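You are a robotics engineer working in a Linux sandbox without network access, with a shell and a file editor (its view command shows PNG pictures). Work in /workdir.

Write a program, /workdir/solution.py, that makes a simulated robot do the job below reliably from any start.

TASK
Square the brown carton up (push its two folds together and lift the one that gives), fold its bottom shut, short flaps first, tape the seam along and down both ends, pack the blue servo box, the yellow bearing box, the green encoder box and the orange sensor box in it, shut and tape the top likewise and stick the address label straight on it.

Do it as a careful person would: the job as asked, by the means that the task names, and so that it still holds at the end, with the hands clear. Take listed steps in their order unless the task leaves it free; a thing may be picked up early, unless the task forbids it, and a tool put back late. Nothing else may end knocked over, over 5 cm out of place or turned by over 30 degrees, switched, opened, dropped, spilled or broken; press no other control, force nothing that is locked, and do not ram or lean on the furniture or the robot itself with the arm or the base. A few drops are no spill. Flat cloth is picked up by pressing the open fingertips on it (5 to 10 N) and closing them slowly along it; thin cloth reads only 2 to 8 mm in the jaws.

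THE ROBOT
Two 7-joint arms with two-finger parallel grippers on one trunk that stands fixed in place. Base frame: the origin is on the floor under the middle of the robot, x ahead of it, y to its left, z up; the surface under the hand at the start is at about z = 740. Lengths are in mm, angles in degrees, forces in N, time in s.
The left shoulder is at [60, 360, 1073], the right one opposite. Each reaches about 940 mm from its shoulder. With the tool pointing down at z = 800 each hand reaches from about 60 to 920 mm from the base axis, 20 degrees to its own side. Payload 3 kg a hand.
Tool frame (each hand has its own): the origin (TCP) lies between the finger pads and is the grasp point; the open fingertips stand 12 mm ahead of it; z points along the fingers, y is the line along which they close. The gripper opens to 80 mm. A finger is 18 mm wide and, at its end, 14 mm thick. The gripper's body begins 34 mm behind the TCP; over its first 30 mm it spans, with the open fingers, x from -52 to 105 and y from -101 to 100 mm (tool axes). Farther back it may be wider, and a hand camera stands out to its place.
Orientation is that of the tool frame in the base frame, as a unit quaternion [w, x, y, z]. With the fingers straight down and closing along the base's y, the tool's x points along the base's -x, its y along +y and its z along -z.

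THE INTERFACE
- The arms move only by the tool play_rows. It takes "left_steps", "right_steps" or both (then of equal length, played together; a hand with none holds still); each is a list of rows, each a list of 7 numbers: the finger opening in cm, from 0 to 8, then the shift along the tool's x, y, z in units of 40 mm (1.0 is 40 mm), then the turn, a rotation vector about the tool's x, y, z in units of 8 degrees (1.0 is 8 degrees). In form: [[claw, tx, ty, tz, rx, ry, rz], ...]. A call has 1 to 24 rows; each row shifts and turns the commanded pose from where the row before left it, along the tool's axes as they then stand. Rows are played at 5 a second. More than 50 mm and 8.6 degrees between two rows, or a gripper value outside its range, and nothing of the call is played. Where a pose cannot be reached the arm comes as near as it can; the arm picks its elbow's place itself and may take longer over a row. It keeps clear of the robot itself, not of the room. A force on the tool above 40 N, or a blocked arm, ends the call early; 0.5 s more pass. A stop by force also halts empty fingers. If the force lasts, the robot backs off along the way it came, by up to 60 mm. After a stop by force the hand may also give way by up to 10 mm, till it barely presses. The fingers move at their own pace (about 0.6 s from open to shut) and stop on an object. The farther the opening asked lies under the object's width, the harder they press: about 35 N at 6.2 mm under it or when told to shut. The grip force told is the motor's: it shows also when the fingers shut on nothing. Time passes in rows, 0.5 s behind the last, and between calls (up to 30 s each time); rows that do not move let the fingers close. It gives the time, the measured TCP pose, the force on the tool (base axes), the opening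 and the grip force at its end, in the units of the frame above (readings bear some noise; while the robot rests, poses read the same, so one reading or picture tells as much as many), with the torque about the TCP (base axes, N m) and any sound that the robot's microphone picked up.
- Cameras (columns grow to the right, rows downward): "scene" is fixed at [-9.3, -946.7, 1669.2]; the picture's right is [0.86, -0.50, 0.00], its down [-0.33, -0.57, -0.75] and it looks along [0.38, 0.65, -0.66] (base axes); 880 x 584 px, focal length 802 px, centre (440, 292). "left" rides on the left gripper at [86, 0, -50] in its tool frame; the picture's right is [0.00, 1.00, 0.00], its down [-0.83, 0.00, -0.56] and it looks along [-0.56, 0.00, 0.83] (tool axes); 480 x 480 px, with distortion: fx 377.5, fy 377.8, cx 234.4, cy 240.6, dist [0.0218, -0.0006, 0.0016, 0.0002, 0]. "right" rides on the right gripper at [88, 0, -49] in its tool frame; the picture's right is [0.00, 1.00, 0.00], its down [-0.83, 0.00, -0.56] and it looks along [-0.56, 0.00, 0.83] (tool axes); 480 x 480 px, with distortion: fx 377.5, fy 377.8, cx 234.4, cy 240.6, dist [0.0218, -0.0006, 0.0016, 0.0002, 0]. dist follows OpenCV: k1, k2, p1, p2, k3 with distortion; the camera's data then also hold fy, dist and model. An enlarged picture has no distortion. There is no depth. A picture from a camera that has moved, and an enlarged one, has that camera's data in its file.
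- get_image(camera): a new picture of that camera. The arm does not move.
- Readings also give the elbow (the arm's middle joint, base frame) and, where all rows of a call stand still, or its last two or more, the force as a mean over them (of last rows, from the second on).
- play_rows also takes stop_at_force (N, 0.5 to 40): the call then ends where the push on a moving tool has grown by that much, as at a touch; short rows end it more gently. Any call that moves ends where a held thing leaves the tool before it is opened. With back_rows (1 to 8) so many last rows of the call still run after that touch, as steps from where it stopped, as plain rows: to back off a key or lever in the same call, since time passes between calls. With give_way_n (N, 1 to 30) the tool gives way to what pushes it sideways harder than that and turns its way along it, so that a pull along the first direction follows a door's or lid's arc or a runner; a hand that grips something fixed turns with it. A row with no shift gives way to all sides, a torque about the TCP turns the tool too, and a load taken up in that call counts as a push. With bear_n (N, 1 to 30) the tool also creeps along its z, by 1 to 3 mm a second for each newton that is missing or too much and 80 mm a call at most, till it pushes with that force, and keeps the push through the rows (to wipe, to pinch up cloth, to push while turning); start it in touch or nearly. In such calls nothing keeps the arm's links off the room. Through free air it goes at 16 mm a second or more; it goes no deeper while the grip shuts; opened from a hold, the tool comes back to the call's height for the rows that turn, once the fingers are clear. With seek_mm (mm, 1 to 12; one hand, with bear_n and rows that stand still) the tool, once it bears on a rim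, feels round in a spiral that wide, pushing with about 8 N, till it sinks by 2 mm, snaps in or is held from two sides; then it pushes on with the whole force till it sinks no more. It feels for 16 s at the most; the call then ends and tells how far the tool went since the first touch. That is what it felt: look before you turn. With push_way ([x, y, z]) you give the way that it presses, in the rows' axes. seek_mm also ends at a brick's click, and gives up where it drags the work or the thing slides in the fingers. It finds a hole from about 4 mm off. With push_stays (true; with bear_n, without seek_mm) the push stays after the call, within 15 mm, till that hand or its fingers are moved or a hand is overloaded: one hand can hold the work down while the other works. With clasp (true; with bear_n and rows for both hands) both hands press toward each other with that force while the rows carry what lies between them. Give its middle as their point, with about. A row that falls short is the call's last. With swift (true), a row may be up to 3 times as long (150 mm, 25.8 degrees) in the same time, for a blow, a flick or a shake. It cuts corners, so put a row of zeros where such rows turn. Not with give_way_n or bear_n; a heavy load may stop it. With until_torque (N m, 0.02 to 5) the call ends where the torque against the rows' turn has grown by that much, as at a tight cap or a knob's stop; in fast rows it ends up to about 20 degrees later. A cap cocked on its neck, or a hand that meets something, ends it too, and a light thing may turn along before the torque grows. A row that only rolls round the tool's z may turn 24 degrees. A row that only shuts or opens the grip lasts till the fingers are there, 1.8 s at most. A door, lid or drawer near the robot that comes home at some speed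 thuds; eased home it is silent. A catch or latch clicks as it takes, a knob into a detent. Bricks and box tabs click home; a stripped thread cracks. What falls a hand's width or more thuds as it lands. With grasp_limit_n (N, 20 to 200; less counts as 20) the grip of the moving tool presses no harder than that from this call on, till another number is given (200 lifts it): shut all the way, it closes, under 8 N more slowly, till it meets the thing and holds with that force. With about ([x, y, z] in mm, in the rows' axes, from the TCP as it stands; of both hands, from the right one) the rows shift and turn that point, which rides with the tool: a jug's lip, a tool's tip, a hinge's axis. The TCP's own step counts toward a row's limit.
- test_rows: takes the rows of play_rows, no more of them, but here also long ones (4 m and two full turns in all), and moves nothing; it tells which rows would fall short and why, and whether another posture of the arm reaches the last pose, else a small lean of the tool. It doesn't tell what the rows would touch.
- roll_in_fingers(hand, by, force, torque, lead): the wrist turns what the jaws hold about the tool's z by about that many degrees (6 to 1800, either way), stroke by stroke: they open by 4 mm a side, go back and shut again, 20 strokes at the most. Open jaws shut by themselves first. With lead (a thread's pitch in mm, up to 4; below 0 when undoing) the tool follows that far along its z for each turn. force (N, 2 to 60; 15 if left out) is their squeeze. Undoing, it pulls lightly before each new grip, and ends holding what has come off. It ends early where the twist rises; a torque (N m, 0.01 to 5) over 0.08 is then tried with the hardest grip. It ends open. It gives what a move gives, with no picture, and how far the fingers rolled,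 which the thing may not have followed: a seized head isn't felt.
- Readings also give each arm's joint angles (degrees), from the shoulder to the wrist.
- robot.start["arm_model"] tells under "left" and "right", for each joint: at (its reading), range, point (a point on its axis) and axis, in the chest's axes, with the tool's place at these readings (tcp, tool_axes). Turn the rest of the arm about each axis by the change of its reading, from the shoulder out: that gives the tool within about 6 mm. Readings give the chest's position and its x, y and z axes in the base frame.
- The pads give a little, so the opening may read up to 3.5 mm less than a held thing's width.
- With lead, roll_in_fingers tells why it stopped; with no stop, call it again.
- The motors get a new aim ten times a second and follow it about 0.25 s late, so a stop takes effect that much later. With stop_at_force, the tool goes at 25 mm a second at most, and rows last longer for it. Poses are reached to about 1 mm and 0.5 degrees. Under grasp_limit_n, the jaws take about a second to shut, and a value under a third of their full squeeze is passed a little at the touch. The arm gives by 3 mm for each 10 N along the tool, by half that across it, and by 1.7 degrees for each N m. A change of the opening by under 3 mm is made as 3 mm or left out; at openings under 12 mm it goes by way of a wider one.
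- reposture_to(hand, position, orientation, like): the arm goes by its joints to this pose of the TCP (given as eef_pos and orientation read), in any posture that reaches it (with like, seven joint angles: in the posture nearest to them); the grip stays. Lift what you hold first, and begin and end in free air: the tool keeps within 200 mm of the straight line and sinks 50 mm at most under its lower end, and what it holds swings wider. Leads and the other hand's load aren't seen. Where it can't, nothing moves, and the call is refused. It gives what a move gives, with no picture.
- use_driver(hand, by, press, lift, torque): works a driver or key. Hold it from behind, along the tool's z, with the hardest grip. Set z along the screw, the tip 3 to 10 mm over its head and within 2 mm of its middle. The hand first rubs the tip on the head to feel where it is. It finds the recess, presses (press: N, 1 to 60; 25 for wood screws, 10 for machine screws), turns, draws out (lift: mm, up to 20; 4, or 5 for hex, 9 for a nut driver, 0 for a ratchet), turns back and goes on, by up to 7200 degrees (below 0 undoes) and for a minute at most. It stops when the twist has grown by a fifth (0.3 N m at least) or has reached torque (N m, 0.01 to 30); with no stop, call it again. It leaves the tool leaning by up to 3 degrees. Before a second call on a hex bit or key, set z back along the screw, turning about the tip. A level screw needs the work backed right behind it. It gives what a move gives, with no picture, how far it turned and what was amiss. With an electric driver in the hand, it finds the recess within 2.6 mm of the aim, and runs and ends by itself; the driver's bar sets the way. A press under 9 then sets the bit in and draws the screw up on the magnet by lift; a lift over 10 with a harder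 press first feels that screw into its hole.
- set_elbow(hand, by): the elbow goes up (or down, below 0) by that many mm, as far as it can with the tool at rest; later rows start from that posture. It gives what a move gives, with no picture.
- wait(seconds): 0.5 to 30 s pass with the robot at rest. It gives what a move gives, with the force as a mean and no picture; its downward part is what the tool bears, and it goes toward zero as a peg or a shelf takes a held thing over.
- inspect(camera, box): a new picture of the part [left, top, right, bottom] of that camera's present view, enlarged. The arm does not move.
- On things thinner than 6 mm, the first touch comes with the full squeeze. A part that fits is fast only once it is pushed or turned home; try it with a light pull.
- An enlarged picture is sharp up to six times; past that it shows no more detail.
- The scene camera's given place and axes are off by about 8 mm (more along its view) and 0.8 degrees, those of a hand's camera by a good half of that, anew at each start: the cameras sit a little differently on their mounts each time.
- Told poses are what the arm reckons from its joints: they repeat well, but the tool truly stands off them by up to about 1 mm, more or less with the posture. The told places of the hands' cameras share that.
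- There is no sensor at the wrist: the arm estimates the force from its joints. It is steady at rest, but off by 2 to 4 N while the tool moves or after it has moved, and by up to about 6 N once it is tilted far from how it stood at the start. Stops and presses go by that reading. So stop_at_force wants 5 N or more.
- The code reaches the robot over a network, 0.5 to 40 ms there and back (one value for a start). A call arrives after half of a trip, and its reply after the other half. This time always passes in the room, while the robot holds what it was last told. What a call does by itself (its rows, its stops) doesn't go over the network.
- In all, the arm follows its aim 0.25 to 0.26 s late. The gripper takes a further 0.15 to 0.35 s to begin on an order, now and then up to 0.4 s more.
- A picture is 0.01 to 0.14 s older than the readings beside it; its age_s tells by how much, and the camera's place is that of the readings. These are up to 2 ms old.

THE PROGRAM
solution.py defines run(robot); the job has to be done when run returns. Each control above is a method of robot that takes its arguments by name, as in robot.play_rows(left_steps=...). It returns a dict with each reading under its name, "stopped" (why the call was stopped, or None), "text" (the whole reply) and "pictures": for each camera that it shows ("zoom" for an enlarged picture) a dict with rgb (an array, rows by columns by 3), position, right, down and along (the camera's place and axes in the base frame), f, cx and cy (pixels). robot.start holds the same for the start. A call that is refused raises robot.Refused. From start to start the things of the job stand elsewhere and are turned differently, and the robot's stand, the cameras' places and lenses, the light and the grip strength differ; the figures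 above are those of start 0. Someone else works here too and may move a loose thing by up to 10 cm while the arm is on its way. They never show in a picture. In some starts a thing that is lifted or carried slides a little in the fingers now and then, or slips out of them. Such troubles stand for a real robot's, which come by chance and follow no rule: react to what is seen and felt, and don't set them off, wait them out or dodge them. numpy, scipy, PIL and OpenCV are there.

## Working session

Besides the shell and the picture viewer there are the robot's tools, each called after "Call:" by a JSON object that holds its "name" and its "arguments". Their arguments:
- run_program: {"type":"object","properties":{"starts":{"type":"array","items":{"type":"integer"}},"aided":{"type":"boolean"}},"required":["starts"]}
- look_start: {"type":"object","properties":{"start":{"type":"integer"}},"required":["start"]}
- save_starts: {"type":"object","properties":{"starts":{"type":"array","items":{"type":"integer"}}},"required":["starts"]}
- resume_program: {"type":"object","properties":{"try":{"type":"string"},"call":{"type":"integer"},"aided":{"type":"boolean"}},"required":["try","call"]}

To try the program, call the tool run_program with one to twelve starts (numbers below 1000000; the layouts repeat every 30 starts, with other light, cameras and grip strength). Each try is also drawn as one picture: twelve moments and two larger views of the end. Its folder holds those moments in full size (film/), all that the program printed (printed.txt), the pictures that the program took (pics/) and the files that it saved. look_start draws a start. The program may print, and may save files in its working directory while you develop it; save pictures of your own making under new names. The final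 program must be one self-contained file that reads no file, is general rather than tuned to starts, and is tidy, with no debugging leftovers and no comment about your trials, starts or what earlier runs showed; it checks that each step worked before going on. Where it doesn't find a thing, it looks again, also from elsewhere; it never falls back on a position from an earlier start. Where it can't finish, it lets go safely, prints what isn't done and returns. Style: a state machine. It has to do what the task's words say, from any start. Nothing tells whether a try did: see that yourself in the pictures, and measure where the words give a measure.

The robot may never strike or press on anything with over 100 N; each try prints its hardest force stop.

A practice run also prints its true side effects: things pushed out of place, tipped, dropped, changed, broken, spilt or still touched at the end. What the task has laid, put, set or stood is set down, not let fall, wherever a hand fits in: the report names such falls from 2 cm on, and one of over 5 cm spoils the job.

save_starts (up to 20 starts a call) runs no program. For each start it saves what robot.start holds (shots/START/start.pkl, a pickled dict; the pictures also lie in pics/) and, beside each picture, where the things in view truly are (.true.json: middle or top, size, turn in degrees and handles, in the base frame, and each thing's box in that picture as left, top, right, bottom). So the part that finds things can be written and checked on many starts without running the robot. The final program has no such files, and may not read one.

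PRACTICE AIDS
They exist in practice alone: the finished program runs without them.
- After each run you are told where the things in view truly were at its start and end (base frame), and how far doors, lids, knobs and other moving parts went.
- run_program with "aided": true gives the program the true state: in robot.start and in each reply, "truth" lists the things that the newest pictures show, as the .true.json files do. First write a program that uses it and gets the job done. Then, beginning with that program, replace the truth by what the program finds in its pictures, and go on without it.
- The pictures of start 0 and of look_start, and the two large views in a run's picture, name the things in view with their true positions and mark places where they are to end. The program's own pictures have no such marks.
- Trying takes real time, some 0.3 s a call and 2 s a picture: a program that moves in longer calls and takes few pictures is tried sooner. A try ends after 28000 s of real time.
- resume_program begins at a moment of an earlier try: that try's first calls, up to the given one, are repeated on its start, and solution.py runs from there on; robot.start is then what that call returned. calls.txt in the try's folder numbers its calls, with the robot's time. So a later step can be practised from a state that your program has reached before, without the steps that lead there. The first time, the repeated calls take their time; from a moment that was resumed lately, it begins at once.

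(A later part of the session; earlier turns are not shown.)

```bash
cd /workdir && sed -n 1,330p src/job.py
```

```text
# ---------------------------------------------------------------- the job

FLAT_STATION = (440, -210, -90)    # places for the carton where both arms have room: x, y and heading
BOTTOM_STATION = (440, -213, 90)
TAPE_STATION = (458, -178, 32)
PACK_STATION = (440, -205, 0)
PARK = {"left": (vec(400, 450, 1120), down(0)), "right": (vec(430, -520, 1120), down(0))}
GUN_GRIP = (vec(52.5, 0, 0), tilted(-X, -10))    # the hand's pose in the gun's axes
BOX_TILT, BOX_DEPTH = 35, 4                      # so held, a box goes to the carton's floor with the hand clear of the walls
LABEL_SIDE = -53                                 # from the seam to the label's middle


class Job:
    """A state machine. Each state is a method that names the next one; "survey" checks on the carton between the steps."""

    TRIES = 5

    def __init__(self, robot):
        self.arms = Arms(robot)
        self.lenses = {hand: () for hand in HANDS}
        self.carton = self.last_seen = Carton("lying", *FLAT_STATION, shear=2)
        self.taped = []
        self.packed = {}
        self.blocked = []
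        self.holding = None
        self.label = self.gun_home = self.box = None

    def run(self, state="calibrate"):
        visits = Counter()
        while state != "done":
            visits[state, len(self.taped), len(self.packed)] += state != "survey"
            if visits[state, len(self.taped), len(self.packed)] > self.TRIES:
                print(f"Gave up at '{state}'. Not done: {self.undone()}.")
                break
            state = self.step(state)
        for _ in range(self.TRIES):
            state = self.step("recover")
            if state in ("return_gun", "return_box"):
                self.step(state)
            elif self.step("withdraw") == "done":
                break

    def step(self, state):
        try:
            return getattr(self, state)()
        except Trouble as trouble:
            print(f"{state}: {trouble}")
            return "recover"

    def undone(self):
        steps = ["shutting and taping the bottom"] * ("bottom up" not in self.taped)
        steps += [f"packing the {name} box" for name in BOX_SIZES if name not in self.packed]
        steps += ["shutting and taping the top"] * ("upright" not in self.taped)
        return ", ".join(steps + ["the label"])

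    def recover(self):
        """Lifts the hands clear. A thing that is still in the fingers is dealt with first."""
        if self.holding != "label" and self.arms.opening("right") < 10:
            self.holding = None
        for hand in HANDS:
            p, r = self.arms.aim[hand]
            if not (hand == "right" and self.holding):
                self.arms.grip(hand, self.arms.opening(hand) + 12)
                p = p - r[:, 2] * 15
            if p[2] < 1030:
                self.arms.go(hand, (p, r), (at_height(p, 1030), r), step=15)
        return {"gun": "return_gun", "box": "return_box", "label": "stick_label", None: "survey"}[self.holding]

    def withdraw(self):
        for hand in HANDS:
            self.arms.settle(hand, PARK[hand])
        return "done"

    # ------------------------------------------------------------ looking

    def view(self, hand):
        return View(self.arms.picture(hand), *self.lenses[hand])

    def look(self, hand, eye, target, yaw=None):
        pose = looking(eye, target, yaw)
        self.arms.settle(hand, pose)
        self.arms.go(hand, (*pose, 80), rest=1 if self.arms.jaws[hand] > 60 else 5)
        return self.view(hand)

    def look_closely(self, thing):
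        """Where a thing under the right hand is now. Someone may have moved it while the arm was on its way."""
        seen = best_solid([Outlines(self.view("right"))], [thing], 6)
        if seen is None:
            raise Trouble("it is no longer where it was seen")
        return seen

    def calibrate(self):
        """Finds how the hands' cameras sit and what colour cast they have, and where the label's feeder stands."""
        self.arms.both(lambda hand: (at_height(self.arms.aim[hand][0] - X * 30, 1100), down(0)), [()])
        self.arms.both(PARK.get, [()])
        spot, views = vec(440, 120, 770), []
        for hand in HANDS:
            s = SIGN[hand]
            for eye, yaw in ((vec(400, 120, 1120), 0), (vec(470, 120 + s * 110, 1080), -80 * s),
                             (vec(290, 120 + s * 40, 1030), -10 * s), (vec(470, 120 - s * 60, 1150), 70 * s)):
                self.arms.go(hand, looking(eye, spot, yaw), rest=1)
                views.append((hand, self.view(hand)))
            self.arms.go(hand, PARK[hand])
        mounts, agreeing = mount_errors(views)
        self.lenses = {hand: (mounts[hand], colour_gains([v for h, v in views if h == hand])) for hand in HANDS}
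        self.label = next(filter(None, (find_label(view, FEEDER_TOP) for _, view in views)), None)
        return "survey" if agreeing > 100 and self.label else "calibrate"

    def see_carton(self):
        """Looks at the carton from both sides; if need be again from elsewhere, and for it in any stance."""
        guesses = [self.carton] + [self.last_seen] * (self.last_seen != self.carton)
        for ahead, aside, up in ((-70, 290, 0), (60, 260, 90), (-130, 230, 120)):
            middle = self.carton.centre
            eye = at_height(middle, max(1160, middle[2] + 350) + up)
            seen = find_carton([self.look(hand, eye + vec(ahead, aside, 0) * SIGN[hand], middle) for hand in HANDS], guesses)
            if seen:
                self.carton = self.last_seen = seen
                return seen
            guesses = [replace(self.carton, stance="lying", heading=-90, shear=shear) for shear in (2, 30, 60, 90)]
            guesses += [replace(self.carton, stance=stance, heading=heading, shear=90)
                        for stance in ("bottom up", "on end", "upright") for heading in (0, 60, 120)]
        raise Trouble("the carton is not to be seen")

    def survey(self):
        """Looks at the carton, and names the step that it needs next."""
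        carton = self.see_carton()
        short, long = min(carton.flaps[:2]), carton.flaps[2:]
        if carton.stance == "lying":
            if carton.shear > 83:
                return "stand_bottom_up"
            return "square" if carton.shear > 8 or carton.near(FLAT_STATION, 12, 5) else "slide_flat"
        if carton.stance == "on end" or carton.stance in self.taped:
            return "check_label" if carton.stance == "upright" else "stand_upright"
        if carton.stance == "upright" and len(self.packed) < len(BOX_SIZES):
            return "count_boxes" if max(long) < -42 else "spread_long_flaps"
        if min(long) > 36:
            return "check_tape" if min(long) > 80 else "take_gun"
        if carton.stance == "bottom up" and short < 82:
            return "fold_both_short_flaps"
        if abs(carton.flaps[3 if carton.stance == "bottom up" else 0]) < 10 and not carton.near(TAPE_STATION, 12, 4):
            return "steer"
        return "fold_short_flap" if short < 82 else "fold_long_flaps"

    # ------------------------------------------------------------ squaring up

    def slide_flat(self):
        """Drags the flat carton under the open fingertips to where both hands have room."""
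        carton, (x, y, heading) = self.carton, FLAT_STATION
        press, start = TABLE + 22, down(carton.heading + 90)
        self.arms.settle("right", (at_height(carton.centre, press + 200), start))
        self.arms.go("right", (at_height(carton.centre, press + 40), start, 80))
        self.arms.go("right", (at_height(carton.centre, press + 10), start), step=15)
        self.arms.go("right", (at_height(carton.centre, press), start), step=2.5)
        self.arms.go("right", (vec(x, y, press), down(heading + 90)), step=10, turn=3)
        self.arms.shift("right", Z * 100)
        self.carton = replace(carton, x=x, y=y, heading=heading)
        return "survey"

    def square(self):
        """Squeezes the folds till the right one lifts, and bends the walls past square so that they stay."""
        arms, carton, u = self.arms, self.carton, way(self.carton.heading)

        def travel(shear):
            """The left fingers' lean and travel, and the left fold's: the hand's body nudges the rising wall."""
            lean, slide = np.interp(shear, [50, 75], [0, 14]), np.interp(shear, [20, 70], [0, 95])
            nudge = max(43 * cosd(lean) - z * sind(lean) - (z * cosd(lean) + 43 * sind(lean)) * cosd(shear) / sind(shear)
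                        for z in (69, 107))
            return lean, slide, slide + max(nudge, 0)

        first = max(carton.shear, 2)
        origin = at_height(carton.centre, TABLE) - u * (110 + 80 * cosd(first) + travel(first)[2])

        def pushing(hand, shear, gap=None, lift=0):
            lean, slide, fold = travel(shear)
            squeeze = np.interp(shear, [8, 20, 40], [19, 10, 5]) if gap is None else -gap
            if hand == "left":
                point = origin + u * (slide + 0.6 * squeeze) + Z * (2.5 + 20 * sind(lean) + lift)
                return (*placed(point, tilted(-u, -lean), TIP_FAR_EDGE), 60)
            point = origin + u * (220 + fold + 160 * cosd(shear) - 0.4 * squeeze) + Z * (6.4 + 160 * sind(shear) + lift)
            return (*placed(point, tilted(u, np.interp(shear, [30, 90], [8, 48])), vec(-9, 0, 2)), 60)

        arms.settle("right", pushing("right", first, 25, 250), [-30, 0, 30, 150, 60, 40, -120])
        arms.both(pushing, [(first, 25, 70)])
        arms.both(pushing, [(first, 25, 12)], step=20)
        arms.trim()
        arms.both(pushing, [(first, 5)], step=6)
        arms.both(pushing, [(first,)], step=10, rest=1)
        for shears in ((4, 6, 8, 12, 20), (30, 40, 50, 60, 70, 80, 90, 97)):
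            if shears[-1] > first:
                arms.both(pushing, [(s,) for s in shears if s > first], step=10, turn=4, rest=1)
            if np.linalg.norm(arms.force("right")) > 22:
                arms.both(pushing, [(s,) for s in shears[::-1]] + [(first, 25)], step=10)
                raise Trouble("the fold did not give")
        p, r = arms.aim["left"]
        arms.go("left", (p - u * 30 + Z * 10, r), (p - u * 90 + Z * 170, r), (vec(450, 130, 1050), r))
        p, r = arms.aim["right"]

        def arc(shear):
            return p + 160 * (u * (cosd(shear) - cosd(101)) + Z * (sind(shear) - sind(101))), r

        arms.go("right", *map(arc, (110, 120, 128, 134, 137)), step=12, rest=2)
        arms.wait(8)
        arms.go("right", *map(arc, (128, 120, 110, 100, 93)), step=12, rest=1)
        arms.shift("right", u * 15 + Z * 60)
        x, y, _ = origin + u * (110 + travel(97)[2])
        self.carton = replace(carton, x=x, y=y, shear=90)
        return "survey"

    # ------------------------------------------------------------ moving the carton

    def clasp_and_turn(self, goal, axes, contact, turn, hands, height):
        """Takes the carton between the fingertips of both hands, lifts it, turns it and sets it down.

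        axes: the heading from the right hand to the left one, at the start and at the end.
        contact: how far ahead of the carton's middle and above it the fingertips press.
        turn: about the line between the hands; above 0, the top goes away from the robot.
        hands: half their distance, their tilts, their roll at the start and their opening.
        height: that of the carton's middle, by how much of the turn is done.
        """
        arms, start = self.arms, self.carton
        half, tilts, roll, opening = hands

        def clasping(hand, done, z, gap=0):
            axis = way(axes[0] + (axes[1] - axes[0]) * done)
            inward, swing, tilt = -SIGN[hand] * axis, rot(axis, turn * done), tilts[HANDS.index(hand)]
            middle = at_height(start.centre + (goal.centre - start.centre) * done, z)
            middle += swing @ (np.cross(axis, Z) * contact[0] + Z * contact[1])
            r = swing @ rot(axis, roll) @ frame(inward * cosd(tilt) - Z * sind(tilt), Z)
            return (*placed(middle - inward * (half + gap), r, TIP_CAMERA_EDGE), opening)

        z0, z1 = start.centre[2], goal.centre[2]
        for hand in HANDS:
            like = [15, 5, 20, 135, 115, 70, roll + 20] if hand == "left" else [-20, 10, -10, 130, 60, 110, roll + 20]
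            arms.settle(hand, clasping(hand, 0, z0 + 190, 50), like)
        arms.both(clasping, [(0, z0 + 60, 25), (0, z0, 14)])
        arms.both(clasping, [(0, z0)], step=6, rest=2)
        self.carton = goal
        try:
            arms.both(clasping, [(done, height(done)) for done in np.linspace(0, 1, 13)], step=10, turn=3)
        except Trouble:
            arms.both(lambda hand: (arms.aim[hand][0] - Z * 45, arms.aim[hand][1]), [()], step=3, stop_at_force=5)
            raise
        arms.both(clasping, [(1, z1)], step=5, rest=2)
        arms.both(clasping, [(1, z1, 11)], step=5, rest=1)
        arms.both(clasping, [(1, z1 + 40, 13), (1, z1 + 150, 60)])

    def stand_bottom_up(self):
        self.clasp_and_turn(Carton("bottom up", *BOTTOM_STATION), (self.carton.heading + 180, 90), (-22, 48), 90,
                            (109.5, (0, 0), -15, 26), lambda done: np.interp(done, [0, 0.08, 0.92, 1], [853, 910, 910, 900]))
        return "survey"

    def stand_upright(self):
        """Turns the carton over in two quarter turns, by way of its end."""
        x, y, heading = PACK_STATION
        axes = (self.carton.heading + 90, heading + 90)
        if self.carton.stance == "bottom up":
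            self.clasp_and_turn(Carton("on end", x - 10, y, heading), axes, (28, 15), -90, (78.5, (11, 0), 65, 50),
                                lambda done: TABLE + 12 + 131 * cosd(90 * done) + 114 * sind(90 * done))
        else:
            self.clasp_and_turn(Carton("upright", x, y, heading), axes, (35, 25), -90, (78.5, (10, 10), 70, 30),
                                lambda done: TABLE + 12 + 114 * cosd(90 * done) + 53 * sind(90 * done))
        return "survey"

    def steer(self):
        """Slides the carton to the taping place by a flap that still stands straight."""
        carton, (x, y, heading) = self.carton, TAPE_STATION
        side, radius, rim = (-90, SIDE, LONG_HINGE + 81) if carton.stance == "bottom up" else (0, END, SHORT_HINGE + 80)

        def pinching(done, lift=0):
            now = carton.heading + (heading - carton.heading) * done + side
            middle = carton.centre + vec(x - carton.x, y - carton.y, 0) * done
            return middle + way(now) * radius + Z * (rim - 14 + lift), down(now + 90)

        self.arms.go("right", (*pinching(0, 60), 50))
        self.arms.go("right", pinching(0), step=20)
        self.arms.grip("right", 0)
        self.arms.go("right", *map(pinching, np.linspace(0, 1, 8)), step=9, turn=3, rest=2)
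        self.arms.grip("right", 50)
        self.arms.shift("right", Z * 70)
        self.carton = replace(carton, x=x, y=y, heading=heading)
        return "survey"

    # ------------------------------------------------------------ flaps

    def fold_both_short_flaps(self):
        """Bends the short flaps well past shut, so that they spring back no further than that.

        The empty carton would slide from one hand, so both push, each with its inner finger.
        """
        carton = self.carton

        def pushing(hand, inward, up):
            return carton.point(SIGN[hand] * (164 - inward), 0, SHORT_HINGE + 12 + up), down(carton.heading - 90), 80

        self.arms.both(pushing, [(-30, 120), (-15, 50)])
        self.arms.both(pushing, [(10, 48), (28, 30), (34, 4), (30, -25)], step=10, rest=1)
        self.arms.wait(6)
        self.arms.both(pushing, [(25, 10), (10, 30), (-10, 50)], step=10)
        self.arms.both(pushing, [(-20, 110)])
        self.carton = carton.with_flap(0, 88).with_flap(1, 88)
        return "survey"

    def fold_short_flap(self):
        """The same for one short flap of the packed carton."""
        carton, r = self.carton, tilted(way(self.carton.heading + 90), 10)
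        which = 0 if carton.flaps[0] < 82 else 1

        def pushing(inward, up):
            return (*placed(carton.point((1, -1)[which] * (END - inward), 0, SHORT_HINGE + up), r, TIP_FAR_EDGE), 0)

        self.arms.settle("right", PARK["right"])
        self.arms.go("left", pushing(-35, 140), pushing(-25, 72))
        path = [(-14, 72), (5, 70), (28, 58), (46, 32), (54, 4), (52, -15), (40, -36)]
        self.arms.go("left", *[pushing(*point) for point in path], step=10, rest=1)
        self.arms.wait(5)
        self.arms.go("left", *[pushing(*point) for point in ((49, -24), (56, -8), (58, 10))], step=12)
        self.arms.go("left", pushing(58, 140))
        self.carton = carton.with_flap(which, 88)
        return "survey"

    def fold_long_flaps(self):
        """Presses both long flaps shut for a while; they spring back about half way."""
        carton, lean = self.carton, 22

        def pushing(hand, radius, angle, gap=2, back=0):
            out = way(carton.heading + 90) * SIGN[hand]

            def ray(a):
                return Z * cosd(a) - out * sind(a)
```

```bash
cd /workdir && sed -n 331,614p src/job.py
```

```text
            reach = ray(angle) * radius if angle >= -lean else ray(angle) * 81 - ray(-lean) * (81 - radius)
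            point = carton.point(0, SIDE * SIGN[hand], LONG_HINGE) + reach + gap * ray(angle - 90) + back * ray(-lean)
            return (*placed(point, tilted(out, -lean), TIP_FAR_EDGE if angle < 68 else TIP_CAMERA_EDGE), 70)

        first = min(carton.flaps[2:]) - 16
        self.arms.both(pushing, [(62, first, 2, 100)])
        self.arms.both(pushing, [(62, first)], step=20)
        angles = [a for a in (-55, -40, -22, 0, 15, 30, 45, 60, 75, 90) if a > first + 6]
        path = [(np.interp(a, [0, 60, 75, 90], [62, 48, 34, 30]), a) for a in angles]
        self.arms.both(pushing, path + [(30, 90, -4)], step=10, rest=1)
        self.arms.wait(4)
        self.arms.both(pushing, [(35, 70), (50, 45), (60, 20, 10), (60, 0, 20, 80)], step=15)
        self.carton = replace(carton, flaps=(88, 88, 50, 50))
        return "survey"

    def spread_long_flaps(self):
        """Bends the long flaps outward, which makes room for a hand in the carton."""
        carton = self.carton

        def pushing(hand, radius, angle, gap=1.5):
            out = way(carton.heading + 90) * SIGN[hand]
            point = carton.point(0, SIGN[hand] * (SIDE + radius * sind(angle) - gap * cosd(angle)),
                                 LONG_HINGE + radius * cosd(angle) + gap * sind(angle))
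            return (*placed(point, tilted(out, -15), TIP_CAMERA_EDGE if angle < 50 else TIP_FAR_EDGE), 70)

        self.arms.both(pushing, [(140, 0, 16), (60, 0, 16)])
        self.arms.both(pushing, [(60, angle) for angle in (0, 15, 30, 45, 60, 75, 92)], step=10, rest=1)
        self.arms.wait(3)
        self.arms.both(pushing, [(60, 65), (60, 40), (70, 20, 10), (130, 0, 0)], step=15)
        self.carton = replace(carton, flaps=(0, 0, -52, -52))
        return "survey"

    # ------------------------------------------------------------ taping

    @staticmethod
    def at_gun(gun, pitch=0, lift=0):
        """The hand's pose on a gun that is tipped up on its nose by pitch."""
        nose, axes = gun.centre + gun.axes @ GUN_NOSE + Z * lift, gun.axes @ rot(Y, pitch)
        return nose + axes @ (GUN_GRIP[0] - GUN_NOSE), axes @ GUN_GRIP[1]

    def take_gun(self):
        """Tips the gun up on its nose before lifting it: held flat, it would droop in the jaws."""
        spots = (vec(400, -545, 770), vec(400, -420, 770), vec(540, -600, 770))
        gun = next(filter(None, (find_gun(self.look("right", spot + vec(-70, 0, 370), spot, 0)) for spot in spots)), None)
        if gun is None:
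            raise Trouble("the tape gun is not to be seen")
        self.arms.settle("right", self.at_gun(gun, 0, 220), [-45, 0, 35, 150, 60, 40, -70])
        self.arms.go("right", self.at_gun(gun, 0, 50), rest=1)
        self.look_closely(gun)
        self.arms.go("right", (*self.at_gun(gun, 0, 40), 42))
        if self.arms.go("right", self.at_gun(gun), step=5, stop_at_force=10):
            raise Trouble("something is in the way of the fingers")
        if abs(self.arms.grip("right", 0) - gun.size[1]) > 3:
            raise Trouble("the fingers missed the handle")
        self.holding, self.gun_home = "gun", self.gun_home or gun
        self.arms.go("right", *[self.at_gun(gun, pitch) for pitch in range(5, 61, 5)], step=20)
        self.arms.go("right", self.at_gun(gun, 60, 200), step=20)
        return "tape"

    def return_gun(self):
        gun = self.gun_home
        self.arms.go("right", self.at_gun(gun, 60, 220), self.at_gun(gun, 60, 20), step=30)
        self.arms.go("right", self.at_gun(gun, 60, 1), step=8)
        self.arms.go("right", *[self.at_gun(gun, pitch, 1) for pitch in (*range(55, 0, -5), 2, 0)], step=20, rest=1)
        self.arms.grip("right", 42)
        self.holding = None
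        self.arms.go("right", self.at_gun(gun, 10, 10), self.at_gun(gun, 30, 180))
        return "survey"

    def tape(self):
        """Rolls the tape up the far end, along the seam and down the near end, while the left hand holds the flaps."""
        arms, carton, lid = self.arms, self.carton, self.carton.point(0, 0, LID)
        toward, left = -way(carton.heading), way(carton.heading + 90)

        def rolling(along, up, lean, aside=0):
            shaft = -Z * cosd(lean) - toward * sind(lean)
            axes = frame(-left, shaft)
            return lid + toward * along + Z * up - left * aside + axes @ (GUN_GRIP[0] - ROLLER), axes @ GUN_GRIP[1]

        def roll(*path, step=6):
            arms.go("right", *[rolling(*point) for point in path], step=step, turn=4, rest=1)

        clear = rolling(-140, 110, 10, 130)
        arms.go("right", clear)
        arms.settle("right", clear, [-35, 30, 36, 95, 57, 100, 55])
        hold, r = lid + toward * 92 + Z * 12, tilted(toward, -8)
        arms.settle("left", (hold + Z * 150 + left * 60, r), [55, 25, -15, 105, 10, 55, 80])
        arms.go("left", (hold + Z * 110, r, 56), (hold + Z * 65, r))
        arms.go("left", (hold - Z * 6, r), step=10, rest=2)
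        arms.go("right", rolling(-140, 70, 10), rolling(-138, 20, 10))
        roll((-132, -50, 10), step=15)
        roll((-115, -50, 10))
        roll((-115, -5, 10))
        roll((-117, 3, 12), (-115, 8, 18), (-110, 10, 23), (-95, 10, 23))
        arms.shift("left", Z * 30, step=10)
        hold, r = lid + left * 63, tilted(left, -32)
        arms.go("left", (hold + Z * 60 + left * 40, r, 40), placed(hold + Z * 15, r, TIP_CAMERA_EDGE))
        arms.go("left", placed(hold - Z * 8, r, TIP_CAMERA_EDGE), step=6, rest=2)
        roll((-70, 10, 25), (-25, 10, 32), step=8)
        arms.settle("right", arms.aim["right"], [-5, 0, -3, 138, 57, 105, 0])
        roll((0, 10, 35), (108, 10, 38), step=8)
        roll((114, 10, 41), (120, 7, 45), (123, 3, 49), (123, -4, 52))
        roll((119, -10, 54), (116.5, -20, 54))
        roll((116.5, -64, 54))
        roll((133, -60, 47))
        arms.shift("left", Z * 25, step=15)
        arms.go("left", (hold + Z * 150 + left * 60, tilted(left, 5)))
        roll((150, -40, 35), (160, 0, 25), (160, 40, 20), (160, 80, 10))
        self.carton = replace(carton, flaps=(90, 90, 90, 90))
        return "return_gun"

    def check_tape(self):
        """The tape has to lie all along the seam and well down both ends."""
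        carton, seam, tails = self.carton, [], []
        for hand, end in SIGN.items():
            view = self.look(hand, carton.point(215 * end, 110 * end, 290), carton.point(90 * end, 0, 40))
            seam.append(taped_places(view, carton, [(ahead, LID) for ahead in range(-100, 101, 10)]))
            tails.append(taped_places(view, carton, [(end * (END + 3), LID - below) for below in range(12, 41, 4)]))
        if not (np.any(seam, axis=0).all() and np.all(tails)):
            print("check_tape: the tape falls short")
            return "take_gun"
        self.taped.append(carton.stance)
        return "survey"

    # ------------------------------------------------------------ packing

    def see_boxes(self, spot):
        """Looks at a spot from three sides. Notes the boxes that lie in the carton, and gives the others."""
        self.arms.settle("left", PARK["left"])
        outlines = [Outlines(self.look("right", spot + offset, spot, 0))
                    for offset in (vec(-100, -35, 310), vec(0, -150, 310), vec(80, -65, 330))]
        seen = {name: find_box(outlines, name) for name in BOX_SIZES if name not in self.packed}
        self.packed.update({name: box for name, box in seen.items() if box and self.carton.holds(box)})
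        return {name: box for name, box in seen.items() if box and name not in self.packed}

    def count_boxes(self):
        if self.box:
            self.see_boxes(self.carton.centre)
        return "pick_box" if len(self.packed) < len(BOX_SIZES) else "survey"

    @staticmethod
    def at_box(box, side, lift=0):
        return at_height(box.centre, box.top - BOX_DEPTH + lift), tilted(way(side), BOX_TILT)

    def grips(self, boxes):
        """The ways to take one of the boxes, the best first: the box, the camera's side and the width in the jaws."""
        feeder = Solid(at_height(self.label.centre + self.label.axes[:, 0] * 34, TABLE), self.label.axes, vec(145, 120, 152), [])
        carton = Solid(self.carton.centre, rot(Z, self.carton.heading), vec(228, 296, 256), [])
        ranked = []
        for order, box in enumerate(boxes.values()):
            obstacles = [feeder, carton] + [other for other in boxes.values() if other is not box]
            for across, turn in itertools.product(np.argsort(abs(box.axes[2]))[:2], (90, -90)):
                side, width = wrap(heading_of(box.axes[:, across]) + turn + 90) - 90, box.size[across]
                p, r = self.at_box(box, side)
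                hand = p + hand_outline(width + 22) @ r.T
                room = min(obstacle.distance(hand).min() for obstacle in obstacles)
                failed = sum(np.linalg.norm(centre - box.centre) < 10 and abs(side - old) < 30 for centre, old in self.blocked)
                if -200 < side < 20:
                    ranked.append(((failed, -min(room, 3), order, abs(side)), (box, side, width)))
        return [grip for _, grip in sorted(ranked, key=lambda each: each[0])]

    def pick_box(self):
        arms = self.arms
        spots = (vec(390, 135, 770), vec(370, 270, 770), vec(520, 0, 770), vec(330, -60, 770), vec(430, -420, 770))
        boxes = next(filter(None, map(self.see_boxes, spots)), None)
        if not boxes:
            raise Trouble("no further box is to be seen")
        box, side, width = self.grips(boxes)[0]
        self.blocked.append((box.centre, side))
        arms.settle("right", self.at_box(box, side, 200))
        arms.go("right", self.at_box(box, side, 60), rest=1)
        seen = self.look_closely(box)
        box, side = seen, side + wrap(seen.heading - box.heading)
        arms.go("right", (*self.at_box(box, side, 35), width + 22))
        arms.go("right", self.at_box(box, side), step=4, stop_at_force=7)
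        if arms.pose("right")[0][2] > box.top + 2:
            raise Trouble("something is in the way of the fingers")
        if abs(arms.grip("right", 0, limit=25) - width) > 5:
            raise Trouble("the fingers missed the box")
        self.blocked.pop()
        self.holding, self.box = "box", (box, side, width)
        arms.go("right", self.at_box(box, side, 60), step=15)
        arms.go("right", self.at_box(box, side, 210), step=30)
        return "stow_box"

    def set_box_down(self, pose):
        """Lowers the box till it is felt to stand, about at this pose of the hand, and lets go."""
        arms, (p, r) = self.arms, pose
        if not arms.go("right", (p + Z * 14, r), step=10, stop_at_force=10):
            arms.go("right", (p - Z * 14, r), step=3, stop_at_force=7)
        if arms.pose("right")[0][2] > p[2] + 16:
            raise Trouble("something is in the way of the box")
        arms.grip("right", self.box[2] + 12)
        self.holding = None
        arms.go("right", (at_height(p, 990), r), step=15)

    def stow_box(self):
        """The hand is nearly as wide as the carton is long, so the boxes go into two stacks across its middle."""
        carton, (box, side, _) = self.carton, self.box

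        def floor(column):
            spot = carton.point(0, 39 * column, 0)
            under = [each.top for each in self.packed.values() if each.distance(at_height(spot, each.centre[2])) < 22]
            return max(under, default=TABLE + 7.5)

        column = min((-1, 1), key=floor)
        start, spot = self.arms.aim["right"][0], carton.point(0, 39 * column, 0)
        swing = carton.heading + 90 * column - side
        self.arms.go("right", *[(at_height(start + (spot - start) * done, 990), tilted(way(side + swing * done), BOX_TILT))
                                for done in np.linspace(0, 1, 7)], step=30)
        height = 2 * (box.top - box.centre[2])
        self.set_box_down((at_height(spot, floor(column) + height - BOX_DEPTH), self.arms.aim["right"][1]))
        return "survey"

    def return_box(self):
        box, side, _ = self.box
        self.arms.settle("right", self.at_box(box, side, 230))
        self.set_box_down(self.at_box(box, side))
        return "survey"

    # ------------------------------------------------------------ the label

    @staticmethod
    def at_label(tip, ahead, pitch, opening=0):
        """The pose whose lower fingertip is at tip, the fingers pointing ahead and pitched down."""
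        r = frame(ahead * cosd(pitch) - Z * sind(pitch), np.cross(ahead, Z))
        return (*placed(tip + (ahead * sind(pitch) + Z * cosd(pitch)) * opening / 2, r, TIP), opening)

    def take_label(self):
        """Pinches the end of the label that stands out over its feeder, and peels it off."""
        arms, spot = self.arms, self.label.centre
        arms.settle("left", PARK["left"])
        eyes = (vec(-100, -20, 265), vec(-40, -110, 300))
        label = next(filter(None, (find_label(self.look("right", spot + eye, spot, 0), FEEDER_TOP) for eye in eyes)), None)
        if label is None:
            raise Trouble("the label is not to be seen")
        ahead = way(label.heading)
        p, r, _ = self.at_label(label.centre - ahead * 22.5 + Z * 4.5, ahead, 42)
        back = -r[:, 2]
        arms.go("right", (vec(450, -50, 1080), down(90)), (p + back * 60 + Z * 100, r, 40), (p + back * 40, r))
        arms.go("right", (p, r), step=10, rest=1)
        arms.grip("right", 0)
        self.holding = "label"
        arms.go("right", (p + back * 10 + Z * 15, r), (p + back * 25 + Z * 40, r), (p + back * 40 + Z * 60, r), step=5)
        arms.go("right", (at_height(p + back * 40, 1000), r))
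        return "stick_label"

    def stick_label(self):
        """Lays the label lengthwise on a long flap, its free end first, and presses it on."""
        arms, carton = self.arms, self.carton
        ahead = way(carton.heading)

        def laying(behind, up, opening=0):
            return self.at_label(carton.point(35 - behind, LABEL_SIDE, LID + up), ahead, 70, opening)

        arms.go("right", laying(20, 130))
        arms.go("right", laying(20, 75), step=20)
        arms.go("right", laying(19, 55), laying(30, 49), laying(40, 40), laying(48, 27), laying(53, 12), step=5, rest=1)
        arms.go("right", laying(53, 12, 20), step=5, rest=3)
        self.holding = None
        arms.go("right", laying(60, 12, 20), laying(70, 14, 20), laying(70, 60, 20), step=5)
        middle, r = carton.point(0, LABEL_SIDE, LID + 12), down(carton.heading + 90)
        for opening in (0, 26, 50):
            arms.go("right", (middle + Z * 12, r, opening), step=20, rest=3)
            arms.go("right", (middle - Z * 8, r), step=2, stop_at_force=8)
            arms.go("right", (middle + Z * 12, r), step=12)
        arms.shift("right", Z * 120)
        return "check_label"

    def check_label(self):
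        carton = self.carton
        spot = carton.point(0, LABEL_SIDE, LID)
        eyes = (vec(-60, -60, 300), vec(30, -130, 300))
        label = next(filter(None, (find_label(self.look("right", spot + eye, spot), spot[2]) for eye in eyes)), None)
        if label is None:
            return "take_label"
        askew = abs(wrap(label.heading - carton.heading, 180))
        print("The carton is packed, taped and labelled." if askew < 6 else f"Not done: the label is {askew:.0f} degrees askew.")
        return "done"


def run(robot):
    Job(robot).run()
```

```bash
cd /workdir && cat dry.py dryrun.py kin.py dry_extra.py off.py lg.sh lim.py
```

```text
# offline stand-in for the robot: kinematics only
import kin, pickle, sys, numpy as np
from scipy.spatial.transform import Rotation as Rot
from kin import fk,LO,HI
PAR=dict(w=np.ones(7),scale=300,lim=0.0,pull=0.0,damp=1e-4,ref=None)
def step_ik(h,p,R,q):
    for k in range(12):
        p1,R1,P,A=fk(h,q); e=np.r_[(p-p1)/PAR['scale'],Rot.from_matrix(R@R1.T).as_rotvec()]
        if k and np.linalg.norm(e)<1e-4: break
        J=np.r_[np.cross(A,p1-P).T/PAR['scale'],A.T]; W=np.diag(1/PAR['w'])
        Ji=W@J.T@np.linalg.inv(J@W@J.T+PAR['damp']*np.eye(6)); dq=Ji@e
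        if k==0:
            g=-((q-(LO+HI)/2)/((HI-LO)/2))**PAR.get('pow',1)*PAR['lim']-np.radians(q-(PAR['ref'] if PAR['ref'] is not None else kin.HOME[h]))*PAR['pull']
            dq+=(np.eye(7)-Ji@J)@g
        dq*=min(1,.3/np.abs(dq).max()); q=np.clip(q+np.degrees(dq),LO,HI)
    return q
def near_ik(h,p,R,like):
    best=None; rng=np.random.default_rng(0); like=np.array(like,float)
    for t in range(6):
        q=np.clip(like+(t>0)*rng.normal(0,1,7)*[20,20,20,10,80,30,60],LO+2,HI-2)
        for k in range(150):
            p1,R1,P,A=fk(h,q); e=np.r_[(p-p1)/300,Rot.from_matrix(R@R1.T).as_rotvec()]
            J=np.r_[np.cross(A,p1-P).T/300,A.T]; Ji=J.T@np.linalg.inv(J@J.T+1e-4*np.eye(6))
            dq=Ji@e+(k<140)*(np.eye(7)-Ji@J)@np.radians(like-q)*.2; dq*=min(1,.3/np.abs(dq).max()); q=np.clip(q+np.degrees(dq),LO,HI)
            if np.abs(dq).max()<1e-4: break
        if np.linalg.norm(e)<5e-3 and (best is None or np.linalg.norm(q-like)<np.linalg.norm(best-like)-.5): best=q
        if t==0 and best is not None and np.linalg.norm(best-like)<60: break
    return best
class Dry:
    class Refused(Exception): pass
    def __init__(s,start=1):
        st=pickle.load(open(f'/workdir/shots/{start}/start.pkl','rb')); s.q={h:np.array(st[h+'_joint angles'],float) for h in('left','right')}
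        s.cmd={h:fk(h,s.q[h])[:2] for h in s.q}; s.t=0; s.op={h:80 for h in s.q}; s.trace=[]; s.start=s.reply()
    def reply(s):
        r=dict(clock=s.t,stopped=None)
        for h in s.q:
            p,R=fk(h,s.q[h])[:2]; x,y,z,w=Rot.from_matrix(R).as_quat()
            r.update({h+'_eef_pos':p,h+'_orientation':[w,x,y,z],h+'_wrist_force':[0,0,0],h+'_wrist_torque':[0,0,0],h+'_opening':s.op[h],h+'_joint angles':s.q[h].copy()})
        return r
    def note(s): s.trace.append({h:s.q[h].copy() for h in s.q})
    def play_rows(s,**k):
        rows={h:k[h+'_steps'] for h in s.q if h+'_steps' in k}
        for i in range(len(next(iter(rows.values())))):
            for h in rows:
                r=np.array(rows[h][i]); p,R=s.cmd[h]; s.op[h]=r[0]*10
                for f in (.5,1):
                    p2,R2=p+R@r[1:4]*40*f,R@Rot.from_rotvec(np.radians(r[4:]*8*f)).as_matrix(); s.q[h]=step_ik(h,p2,R2,s.q[h])
                s.cmd[h]=(p2,R2)
            s.t+=.2; s.note()
        s.t+=.5; return s.reply()
    def reposture_to(s,hand,position,orientation,like):
        w,x,y,z=orientation; p,R=np.array(position),Rot.from_quat([x,y,z,w]).as_matrix(); q=near_ik(hand,p,R,like)
        if q is None: raise s.Refused('no posture')
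        q0=s.q[hand]; n=int(np.abs(q-q0).max()/8)+1
        for i in range(1,n+1): s.q[hand]=q0+(q-q0)*i/n; s.note()
        s.cmd[hand]=(p,R); s.t+=1+n*.15; return s.reply()
    def wait(s,seconds): s.t+=seconds; return s.reply()
    def set_elbow(s,hand,by):
        for k in range(200):
            q=s.q[hand]; p,R,P,A=fk(hand,q); J=np.r_[np.cross(A,p-P).T/300,A.T]; n=np.linalg.svd(J)[2][-1]
            c=max((step_ik(hand,*s.cmd[hand],q+n*d) for d in(-1,1)),key=lambda q:fk(hand,q)[2][3][2])
            if fk(hand,c)[2][3][2]<P[3][2]+.02: break
            s.q[hand]=c; s.note()
        return s.reply()
import dry,sys,traceback,builtins
from dry import *
PAR['lim']=.005
np.set_printoptions(precision=0,suppress=True,linewidth=200)
exec(open('src/core.py').read()+open('src/sight.py').read()+open('src/job.py').read())
LEAF=[(733,-203,-94),(737,-201,-96),(721,-183,-98),(725,-206,-74),(743,-173,-73),(732,-191,-84),(735,-181,-80),(720,-189,-85),(756,-238,-101)]
def seg(a,b,n,r): return [np.r_[a+(b-a)*t,r] for t in np.linspace(0,1,n)]
def body(h,q,op):
    p,R,P,A=fk(h,q); T=lambda *v:p+R@vec(*v)
    arm=seg(P[1],P[3],5,62)+seg(P[3]-50*A[3],P[3]+50*A[3],2,60)+seg(P[3],P[5],7,55)+seg(P[5]-55*A[5],P[5]+55*A[5],3,52)+seg(T(0,0,-150),T(0,0,-245),3,48)
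    hand=[x for z in(-54,-88) for x in seg(T(0,-80,z),T(0,80,z),7,21)]+seg(T(100,-8,-55),T(100,8,-55),2,19)+seg(T(-36,0,-72),T(-36,0,-82),2,17)
    fing=[x for s in(-1,1) for x in seg(T(0,s*(op/2+7),3),T(0,s*(op/2+12),-30),3,9)]
    return np.array(arm),np.array(hand),np.array(fing)
def gun(h,q):
    if h!='right' or not(STATE[0]=='tape' and robot.op[h]<5): return np.zeros((0,4))
    p,R=fk(h,q)[:2]; T=lambda *g:p+R@GUN_GRIP[1].T@(vec(*g)-GUN_GRIP[0])
    return np.array(seg(T(-50,0,0),T(60,0,0),5,14)+[np.r_[T(130+37*cosd(a),26+37*sind(a),z),18] for a in range(0,360,45) for z in(-10,10)]+seg(T(235,-34,-13),T(235,-34,13),2,13))
def shoulder(h,q):
    G=gun(h,q)
    if not len(G): return 999
    p,R,P,A=fk(h,q); S=np.array(seg(P[1]-70*A[1],P[1]+70*A[1],7,60)+seg(P[1]-Z*250,P[1],6,62)+seg(P[1],P[3],5,62))
    return (np.linalg.norm(G[:,None,:3]-S[None,:,:3],axis=2)-G[:,None,3]-S[None,:,3]).min()
def boxd(S,c,R,half):
    d=np.abs((S[:,:3]-c)@R)-half; return (np.linalg.norm(np.maximum(d,0),axis=1)+np.minimum(d.max(1),0)-S[:,3]).min()
def leaf(S):
    out=[]
    for x,y,yaw in LEAF:
        u=way(yaw); w=np.cross(Z,u); e=Z*cosd(30)+w*sind(30); out.append(boxd(S,vec(x,y,740)-102*w+e*153,np.column_stack([u,e,np.cross(u,e)]),vec(210,153,1)))
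    return min(out)
def cartond(S,c):
    if c.stance=='lying': return boxd(S,c.centre,rot(Z,c.heading),vec(110+80*abs(cosd(c.shear)),131,c.centre[2]-740))
    if c.stance=='on end': return boxd(S,c.centre+way(c.heading)*39,rot(Z,c.heading),vec(92,84,114))
    up=51+81*max(cosd(f) for f in c.flaps); lo=c.centre[2]-740
    return boxd(S,c.centre+Z*(up-lo)/2,rot(Z,c.heading),vec(114,84,(up+lo)/2))
robot=Dry(int(sys.argv[2]) if len(sys.argv)>2 else 1); job=Job(robot); ONLY=sys.argv[1].split(',') if len(sys.argv)>1 and sys.argv[1] else None
job.carton=Carton('lying',400,-190,-110,2); STATE=['']
def report(hs,what,carton):
    tr=robot.trace[:]; robot.trace.clear()
    if ONLY and STATE[0] not in ONLY or not tr: return
    who=[f for f in traceback.extract_stack()[:-2] if f.name not in('go','both','shift','play','<lambda>','glide')][-1]
    for h in hs:
        o=[k for k in HANDS if k!=h][0]; m={}
        for t in tr[::2]+tr[-1:]:
            a,b,f=body(h,t[h],robot.op[h]); S=np.r_[a,b,f,gun(h,t[h])]; O=np.concatenate(body(o,t[o],robot.op[o])); AB=np.r_[a[5:],b]
            v=dict(butt=shoulder(h,t[h]),lim=np.minimum(t[h]-LO,HI-t[h]).min(),arms=(np.linalg.norm(S[:,None,:3]-O[None,:,:3],axis=2)-S[:,None,3]-O[None,:,3]).min(),leaf=leaf(S),gun=boxd(AB,vec(470,-515,769),np.eye(3),vec(150,75,29)),board=boxd(AB,vec(385,135,765),np.eye(3),vec(105,120,25)),feed=boxd(AB,vec(595,120,778),np.eye(3),vec(95,100,38)),table=(AB[:,2]-AB[:,3]).min()-740,carton=cartond(S,carton))
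            for k in v: m[k]=min(m.get(k,1e9),v[k])
        e=np.linalg.norm(fk(h,robot.q[h])[0]-job.arms.aim[h][0]); q=robot.q[h]
        lim=dict(butt=60,lim=10,arms=60,leaf=20,gun=15,board=15,feed=15,table=15,carton=25)
        bad=' '.join('%s=%d'%(k,m[k]) for k in m if m[k]<lim[k] and (k!='carton' or what=='S' or who.name in('see_carton','look','park')))+(' ERR %.0f'%e if e>2 else '')+(' DRIFT' if abs(q[2])>62 else '')
        if bad or ONLY: builtins.print('  %s:%d'%(who.name,who.lineno),what+h[0],job.arms.aim[h][0],'q',np.round(q).astype(int).tolist(),bad)
_p,_s=Arms.play,Arms.settle
def play(s,paths,*a,**k): r=_p(s,paths,*a,**k); report(paths,'',job.carton); return r
def settle(s,h,*a,**k): _s(s,h,*a,**k); report([h],'S',job.carton)
Arms.play,Arms.settle=play,settle
Job.view=lambda s,h:None
def enter(s,st):
    if st!=STATE[0]: builtins.print('==',st,'t=%d'%robot.t)
    STATE[0]=st
Job.enter=enter
mount_errors=lambda v:({h:np.zeros(6) for h in HANDS},999)
find_carton=lambda v,g:g[0]
find_gun=lambda v:(vec(345,-535,769),5)
SL=dict(blue=(-45,47),green=(-45,-37),orange=(49,-37),yellow=(49,48)); BY=-92
find_box=lambda v,n:Box(vec(385,135,749+BOX_SIZES[n][2]/2)+way(BY)*SL[n][0]+way(BY+90)*SL[n][1],BY,BOX_SIZES[n])
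find_label=lambda v:(vec(555,110,815),0)
if __name__=='__main__':
    import os
    if os.path.exists('dry_extra.py'): exec(open('dry_extra.py').read())
    job.run(); print('t=%d'%robot.t)
import numpy as np, pickle
from scipy.spatial.transform import Rotation as Rot
M=pickle.load(open('/workdir/shots/0/start.pkl','rb'))['arm_model']
CH=np.array([0,0,1073.])
def rod(a,t):
    K=np.array([[0,-a[2],a[1]],[a[2],0,-a[0]],[-a[1],a[0],0]]); return np.eye(3)+np.sin(t)*K+(1-np.cos(t))*K@K
def fk(h,q):
    m=M[h]; R=np.eye(3); t=np.zeros(3); P=[];A=[]
    for i in range(7):
        a=np.array(m['axis'][i]);a/=np.linalg.norm(a); p=np.array(m['point'][i])
        P.append(R@p+t+CH);A.append(R@a)
        Ri=rod(a,np.radians(q[i]-m['at'][i])); t=t+R@(p-Ri@p); R=R@Ri
    return R@np.array(m['tcp'])+t+CH, R@np.array(m['tool_axes']).T, np.array(P),np.array(A)
LO,HI=np.array(M['right']['range']).T
def ik(h,p,R,q,it=60,null=0.0,qref=None):
    q=np.array(q,float)
    for k in range(it):
        p1,R1,P,A=fk(h,q)
        e=np.r_[(p-p1)/300,Rot.from_matrix(R@R1.T).as_rotvec()]
        if np.linalg.norm(e)<1e-4 and (k>8 or not null): break
        J=np.r_[np.cross(A,p1-P).T/300,A.T]
        Ji=J.T@np.linalg.inv(J@J.T+1e-4*np.eye(6))
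        dq=Ji@e
        if null:
            g=-((q-(LO+HI)/2)/((HI-LO)/2))**7
            if qref is not None: g+= -np.radians(q-qref)*.3
            dq+=(np.eye(7)-Ji@J)@g*null
        dq*=min(1,.3/np.abs(dq).max())
        q=np.clip(q+np.degrees(dq),LO,HI)
    p1,R1,P,A=fk(h,q)
    return q,np.linalg.norm(p-p1)+np.degrees(np.linalg.norm(Rot.from_matrix(R@R1.T).as_rotvec()))
HOME={'left':[12,-7,5,135,1,51,16],'right':[1,-7,3,129,0,58,4]}
def follow(h,poses,q=None,show=True,null=.05):
    q=np.array(HOME[h] if q is None else q,float); out=[]
    for p,R in poses:
        p0,R0,_,_=fk(h,q); rv=Rot.from_matrix(R0.T@R).as_rotvec()
        n=int(max(1,np.linalg.norm(p-p0)/40,np.degrees(np.linalg.norm(rv))/8)); 
        for i in range(1,n+1): q,e=ik(h,p0+(p-p0)*i/n,R0@Rot.from_rotvec(rv*i/n).as_matrix(),q,null=null)
        P=fk(h,q)[2]
        if show: print(h[0],np.round(p).astype(int),'q',np.round(q).astype(int),'margin %d'%np.minimum(q-LO,HI-q).min(),'err %.1f'%e,'elbow',np.round(P[3]).astype(int),'wrist',np.round(P[5]).astype(int))
        out.append(q)
    return out
def branches(h,p,R,n=60,seed=0,top=6):
    """distinct well-centred postures for a pose"""
    rng=np.random.default_rng(seed); out=[]
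    for i in range(n):
        q=np.array(HOME[h],float)+rng.normal(0,1,7)*[30,30,40,20,110,40,80]; q=np.clip(q,LO+5,HI-5)
        q,e=ik(h,p,R,q,it=80,null=.05,qref=np.r_[HOME[h][:4],q[4:]])
        q,e=ik(h,p,R,q,it=30)
        if e>.5 or abs(q[0])>90 or abs(q[2])>100: continue
        if any(np.abs(q-o).max()<35 for o in out): continue
        out.append(q)
    out.sort(key=lambda q:-np.minimum(q-LO,HI-q).min())
    for q in out[:top]:
        P=fk(h,q)[2]; print(h[0],'q',np.round(q).astype(int).tolist(),'margin %d'%np.minimum(q-LO,HI-q).min(),'elbow',np.round(P[3]).astype(int),'wrist',np.round(P[5]).astype(int))
    return out
import os
if os.environ.get('GUN'):
    g=[float(x) for x in os.environ['GUN'].split(',')]; find_gun=lambda v:(vec(g[0],g[1],769),g[2])
# offline helpers: load the program's parts and dumped views
import pickle,glob,sys,os,time
import numpy as np, cv2
np.set_printoptions(precision=1,suppress=True,linewidth=200)
exec(open('/workdir/src/core.py').read()+open('/workdir/src/sight.py').read(),globals())
def load(run):
    d=sorted(glob.glob('/workdir/runs/'+run+'*'))[0]; out=[]
    for f in sorted(glob.glob(d+'/v*.pkl')):
        v=pickle.load(open(f,'rb')); v['pic']=dict(v['meta'],rgb=cv2.imdecode(np.frombuffer(v['png'],np.uint8),1)); v['file']=f
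        v['T']={t['name'].replace('brown carton ',''):t for t in v['truth'] or []}; out.append(v)
    return out
def mounts_of(run,vs=None):
    d=sorted(glob.glob('/workdir/runs/'+run+'*'))[0]; f='/workdir/cal/%s.pkl'%d.split('_')[-1]
    if not os.path.exists(f):
        os.makedirs('/workdir/cal',exist_ok=True)
        pickle.dump(mount_errors([(v['hand'],View(v['pic'])) for v in (vs or load(run)) if v['tag']=='calib'])[0],open(f,'wb'))
    return pickle.load(open(f,'rb'))
def gains_of(run,vs):
    d=sorted(glob.glob('/workdir/runs/'+run+'*'))[0]; f='/workdir/cal/g%s.pkl'%d.split('_')[-1]
    if not os.path.exists(f): pickle.dump({h:colour_gains([View(v['pic']) for v in vs if v['tag']=='calib' and v['hand']==h]) for h in HANDS},open(f,'wb'))
    return pickle.load(open(f,'rb'))
def views(run):
    vs=load(run); m=mounts_of(run,vs)
    G=gains_of(run,vs)
    for v in vs: v['view']=View(v['pic'],m[v['hand']],G[v['hand']])
    return vs
def ortho(view,o,ex,ey,xr,yr,res=0.5,grid=10):
    xs=np.arange(xr[0],xr[1],res); ys=np.arange(yr[1],yr[0],-res)
    P=np.array(o,float)+xs[None,:,None]*np.array(ex,float)+ys[:,None,None]*np.array(ey,float)
    uv=view.project(P).astype(np.float32); im=cv2.remap(view.rgb,uv[...,0],uv[...,1],cv2.INTER_CUBIC)
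    if grid:
        ov=im.copy()
        for g in range(int(np.ceil(xr[0]/grid))*grid,int(xr[1]),grid):
            c=int(round((g-xr[0])/res)); cv2.line(ov,(c,0),(c,im.shape[0]),(0,255,255) if g%50==0 else (255,255,255),1)
        for g in range(int(np.ceil(yr[0]/grid))*grid,int(yr[1]),grid):
            c=int(round((yr[1]-g)/res)); cv2.line(ov,(0,c),(im.shape[1],c),(0,255,255) if g%50==0 else (255,255,255),1)
        im=cv2.addWeighted(ov,.3,im,.7,0)
        for g in range(int(np.ceil(xr[0]/50))*50,int(xr[1]),50): cv2.putText(im,str(g),(int((g-xr[0])/res),12),0,.45,(255,255,0),1)
        for g in range(int(np.ceil(yr[0]/50))*50,int(yr[1]),50): cv2.putText(im,str(g),(0,int((yr[1]-g)/res)),0,.45,(255,255,0),1)
    return im
def show(ims,cols=3,w=None,f='/workdir/m.png'):
    if w: ims=[cv2.resize(i,(w,int(i.shape[0]*w/i.shape[1])),interpolation=cv2.INTER_AREA if w<i.shape[1] else cv2.INTER_CUBIC) for i in ims]
    H=max(i.shape[0] for i in ims); W=max(i.shape[1] for i in ims); M=np.zeros((H*((len(ims)+cols-1)//cols),W*min(cols,len(ims)),3),np.uint8)
    for k,i in enumerate(ims): M[k//cols*H:k//cols*H+i.shape[0],k%cols*W:k%cols*W+i.shape[1]]=i
    cv2.imwrite(f,M[...,::-1])
def cases(pat):
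    for d in sorted(glob.glob('/workdir/runs/'+pat+'*')):
        name=os.path.basename(d); cs=sorted(glob.glob(d+'/c[0-9]*.pkl'))
        if not cs: continue
        vs={int(v['file'][-7:-4]):v for v in views(name)}
        for f in cs:
            c=pickle.load(open(f,'rb'))
            yield name+'/'+f[-7:-4],[vs[i]['view'] for i in c['views']],[Carton(**g) for g in c['guesses']],c['truth'] and Carton(**c['truth'])
def fmt(c): return c and '%s %.1f %.1f h%.1f s%.0f %s'%(c.stance,c.x,c.y,c.heading,c.shear,np.round(c.flaps).astype(int).tolist())
def draw(view,shape,edges=True,zoom=1):
    O=Outlines(view); im=view.rgb.copy()
    if edges: im[O.distance.min(0)==0]=(255,255,255)
    im=cv2.resize(im,None,fx=zoom,fy=zoom,interpolation=cv2.INTER_NEAREST if edges else cv2.INTER_CUBIC)
    P,T=seen_edges(shape,view.eye,6); S=O.support(P,T,1.5)
    for (u,v),s in zip((view.project(P)+.5)*zoom-.5,S): cv2.circle(im,(int(round(u)),int(round(v))),1,(0,255,0) if s>.4 else (255,0,0),-1)
    return np.ascontiguousarray(np.rot90(im,2))
#!/bin/bash
# lg.sh [run prefix] : the main lines of a log
d=$(ls -d /workdir/runs/${1}* | tail -1); echo $d; grep -E '^==|^  [A-Za-z?]|^   roller' $d/log.txt | cut -c1-${2:-170}; tail -n 8 $d/printed.txt | cut -c1-250
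import re,sys,glob,numpy as np,kin,collections
worst=collections.defaultdict(lambda:(999,))
for d in sorted(glob.glob('runs/'+sys.argv[1]+'*')):
    for l in open(d+'/log.txt'):
        m=re.match(r'[\d.]+ (\w+):(\d+) [SG]?([lr]) .* q \[(.*)\]',l)
        if not m: continue
        q=np.array(eval(m[4])); g=np.minimum(q-kin.LO,kin.HI-q); k=(m[1],m[3])
        if g.min()<worst[k][0]: worst[k]=(int(g.min()),d[5:],m[2],q.tolist())
for k,v in worst.items():
    if v[0]<float(sys.argv[2]): print(k,v)
```

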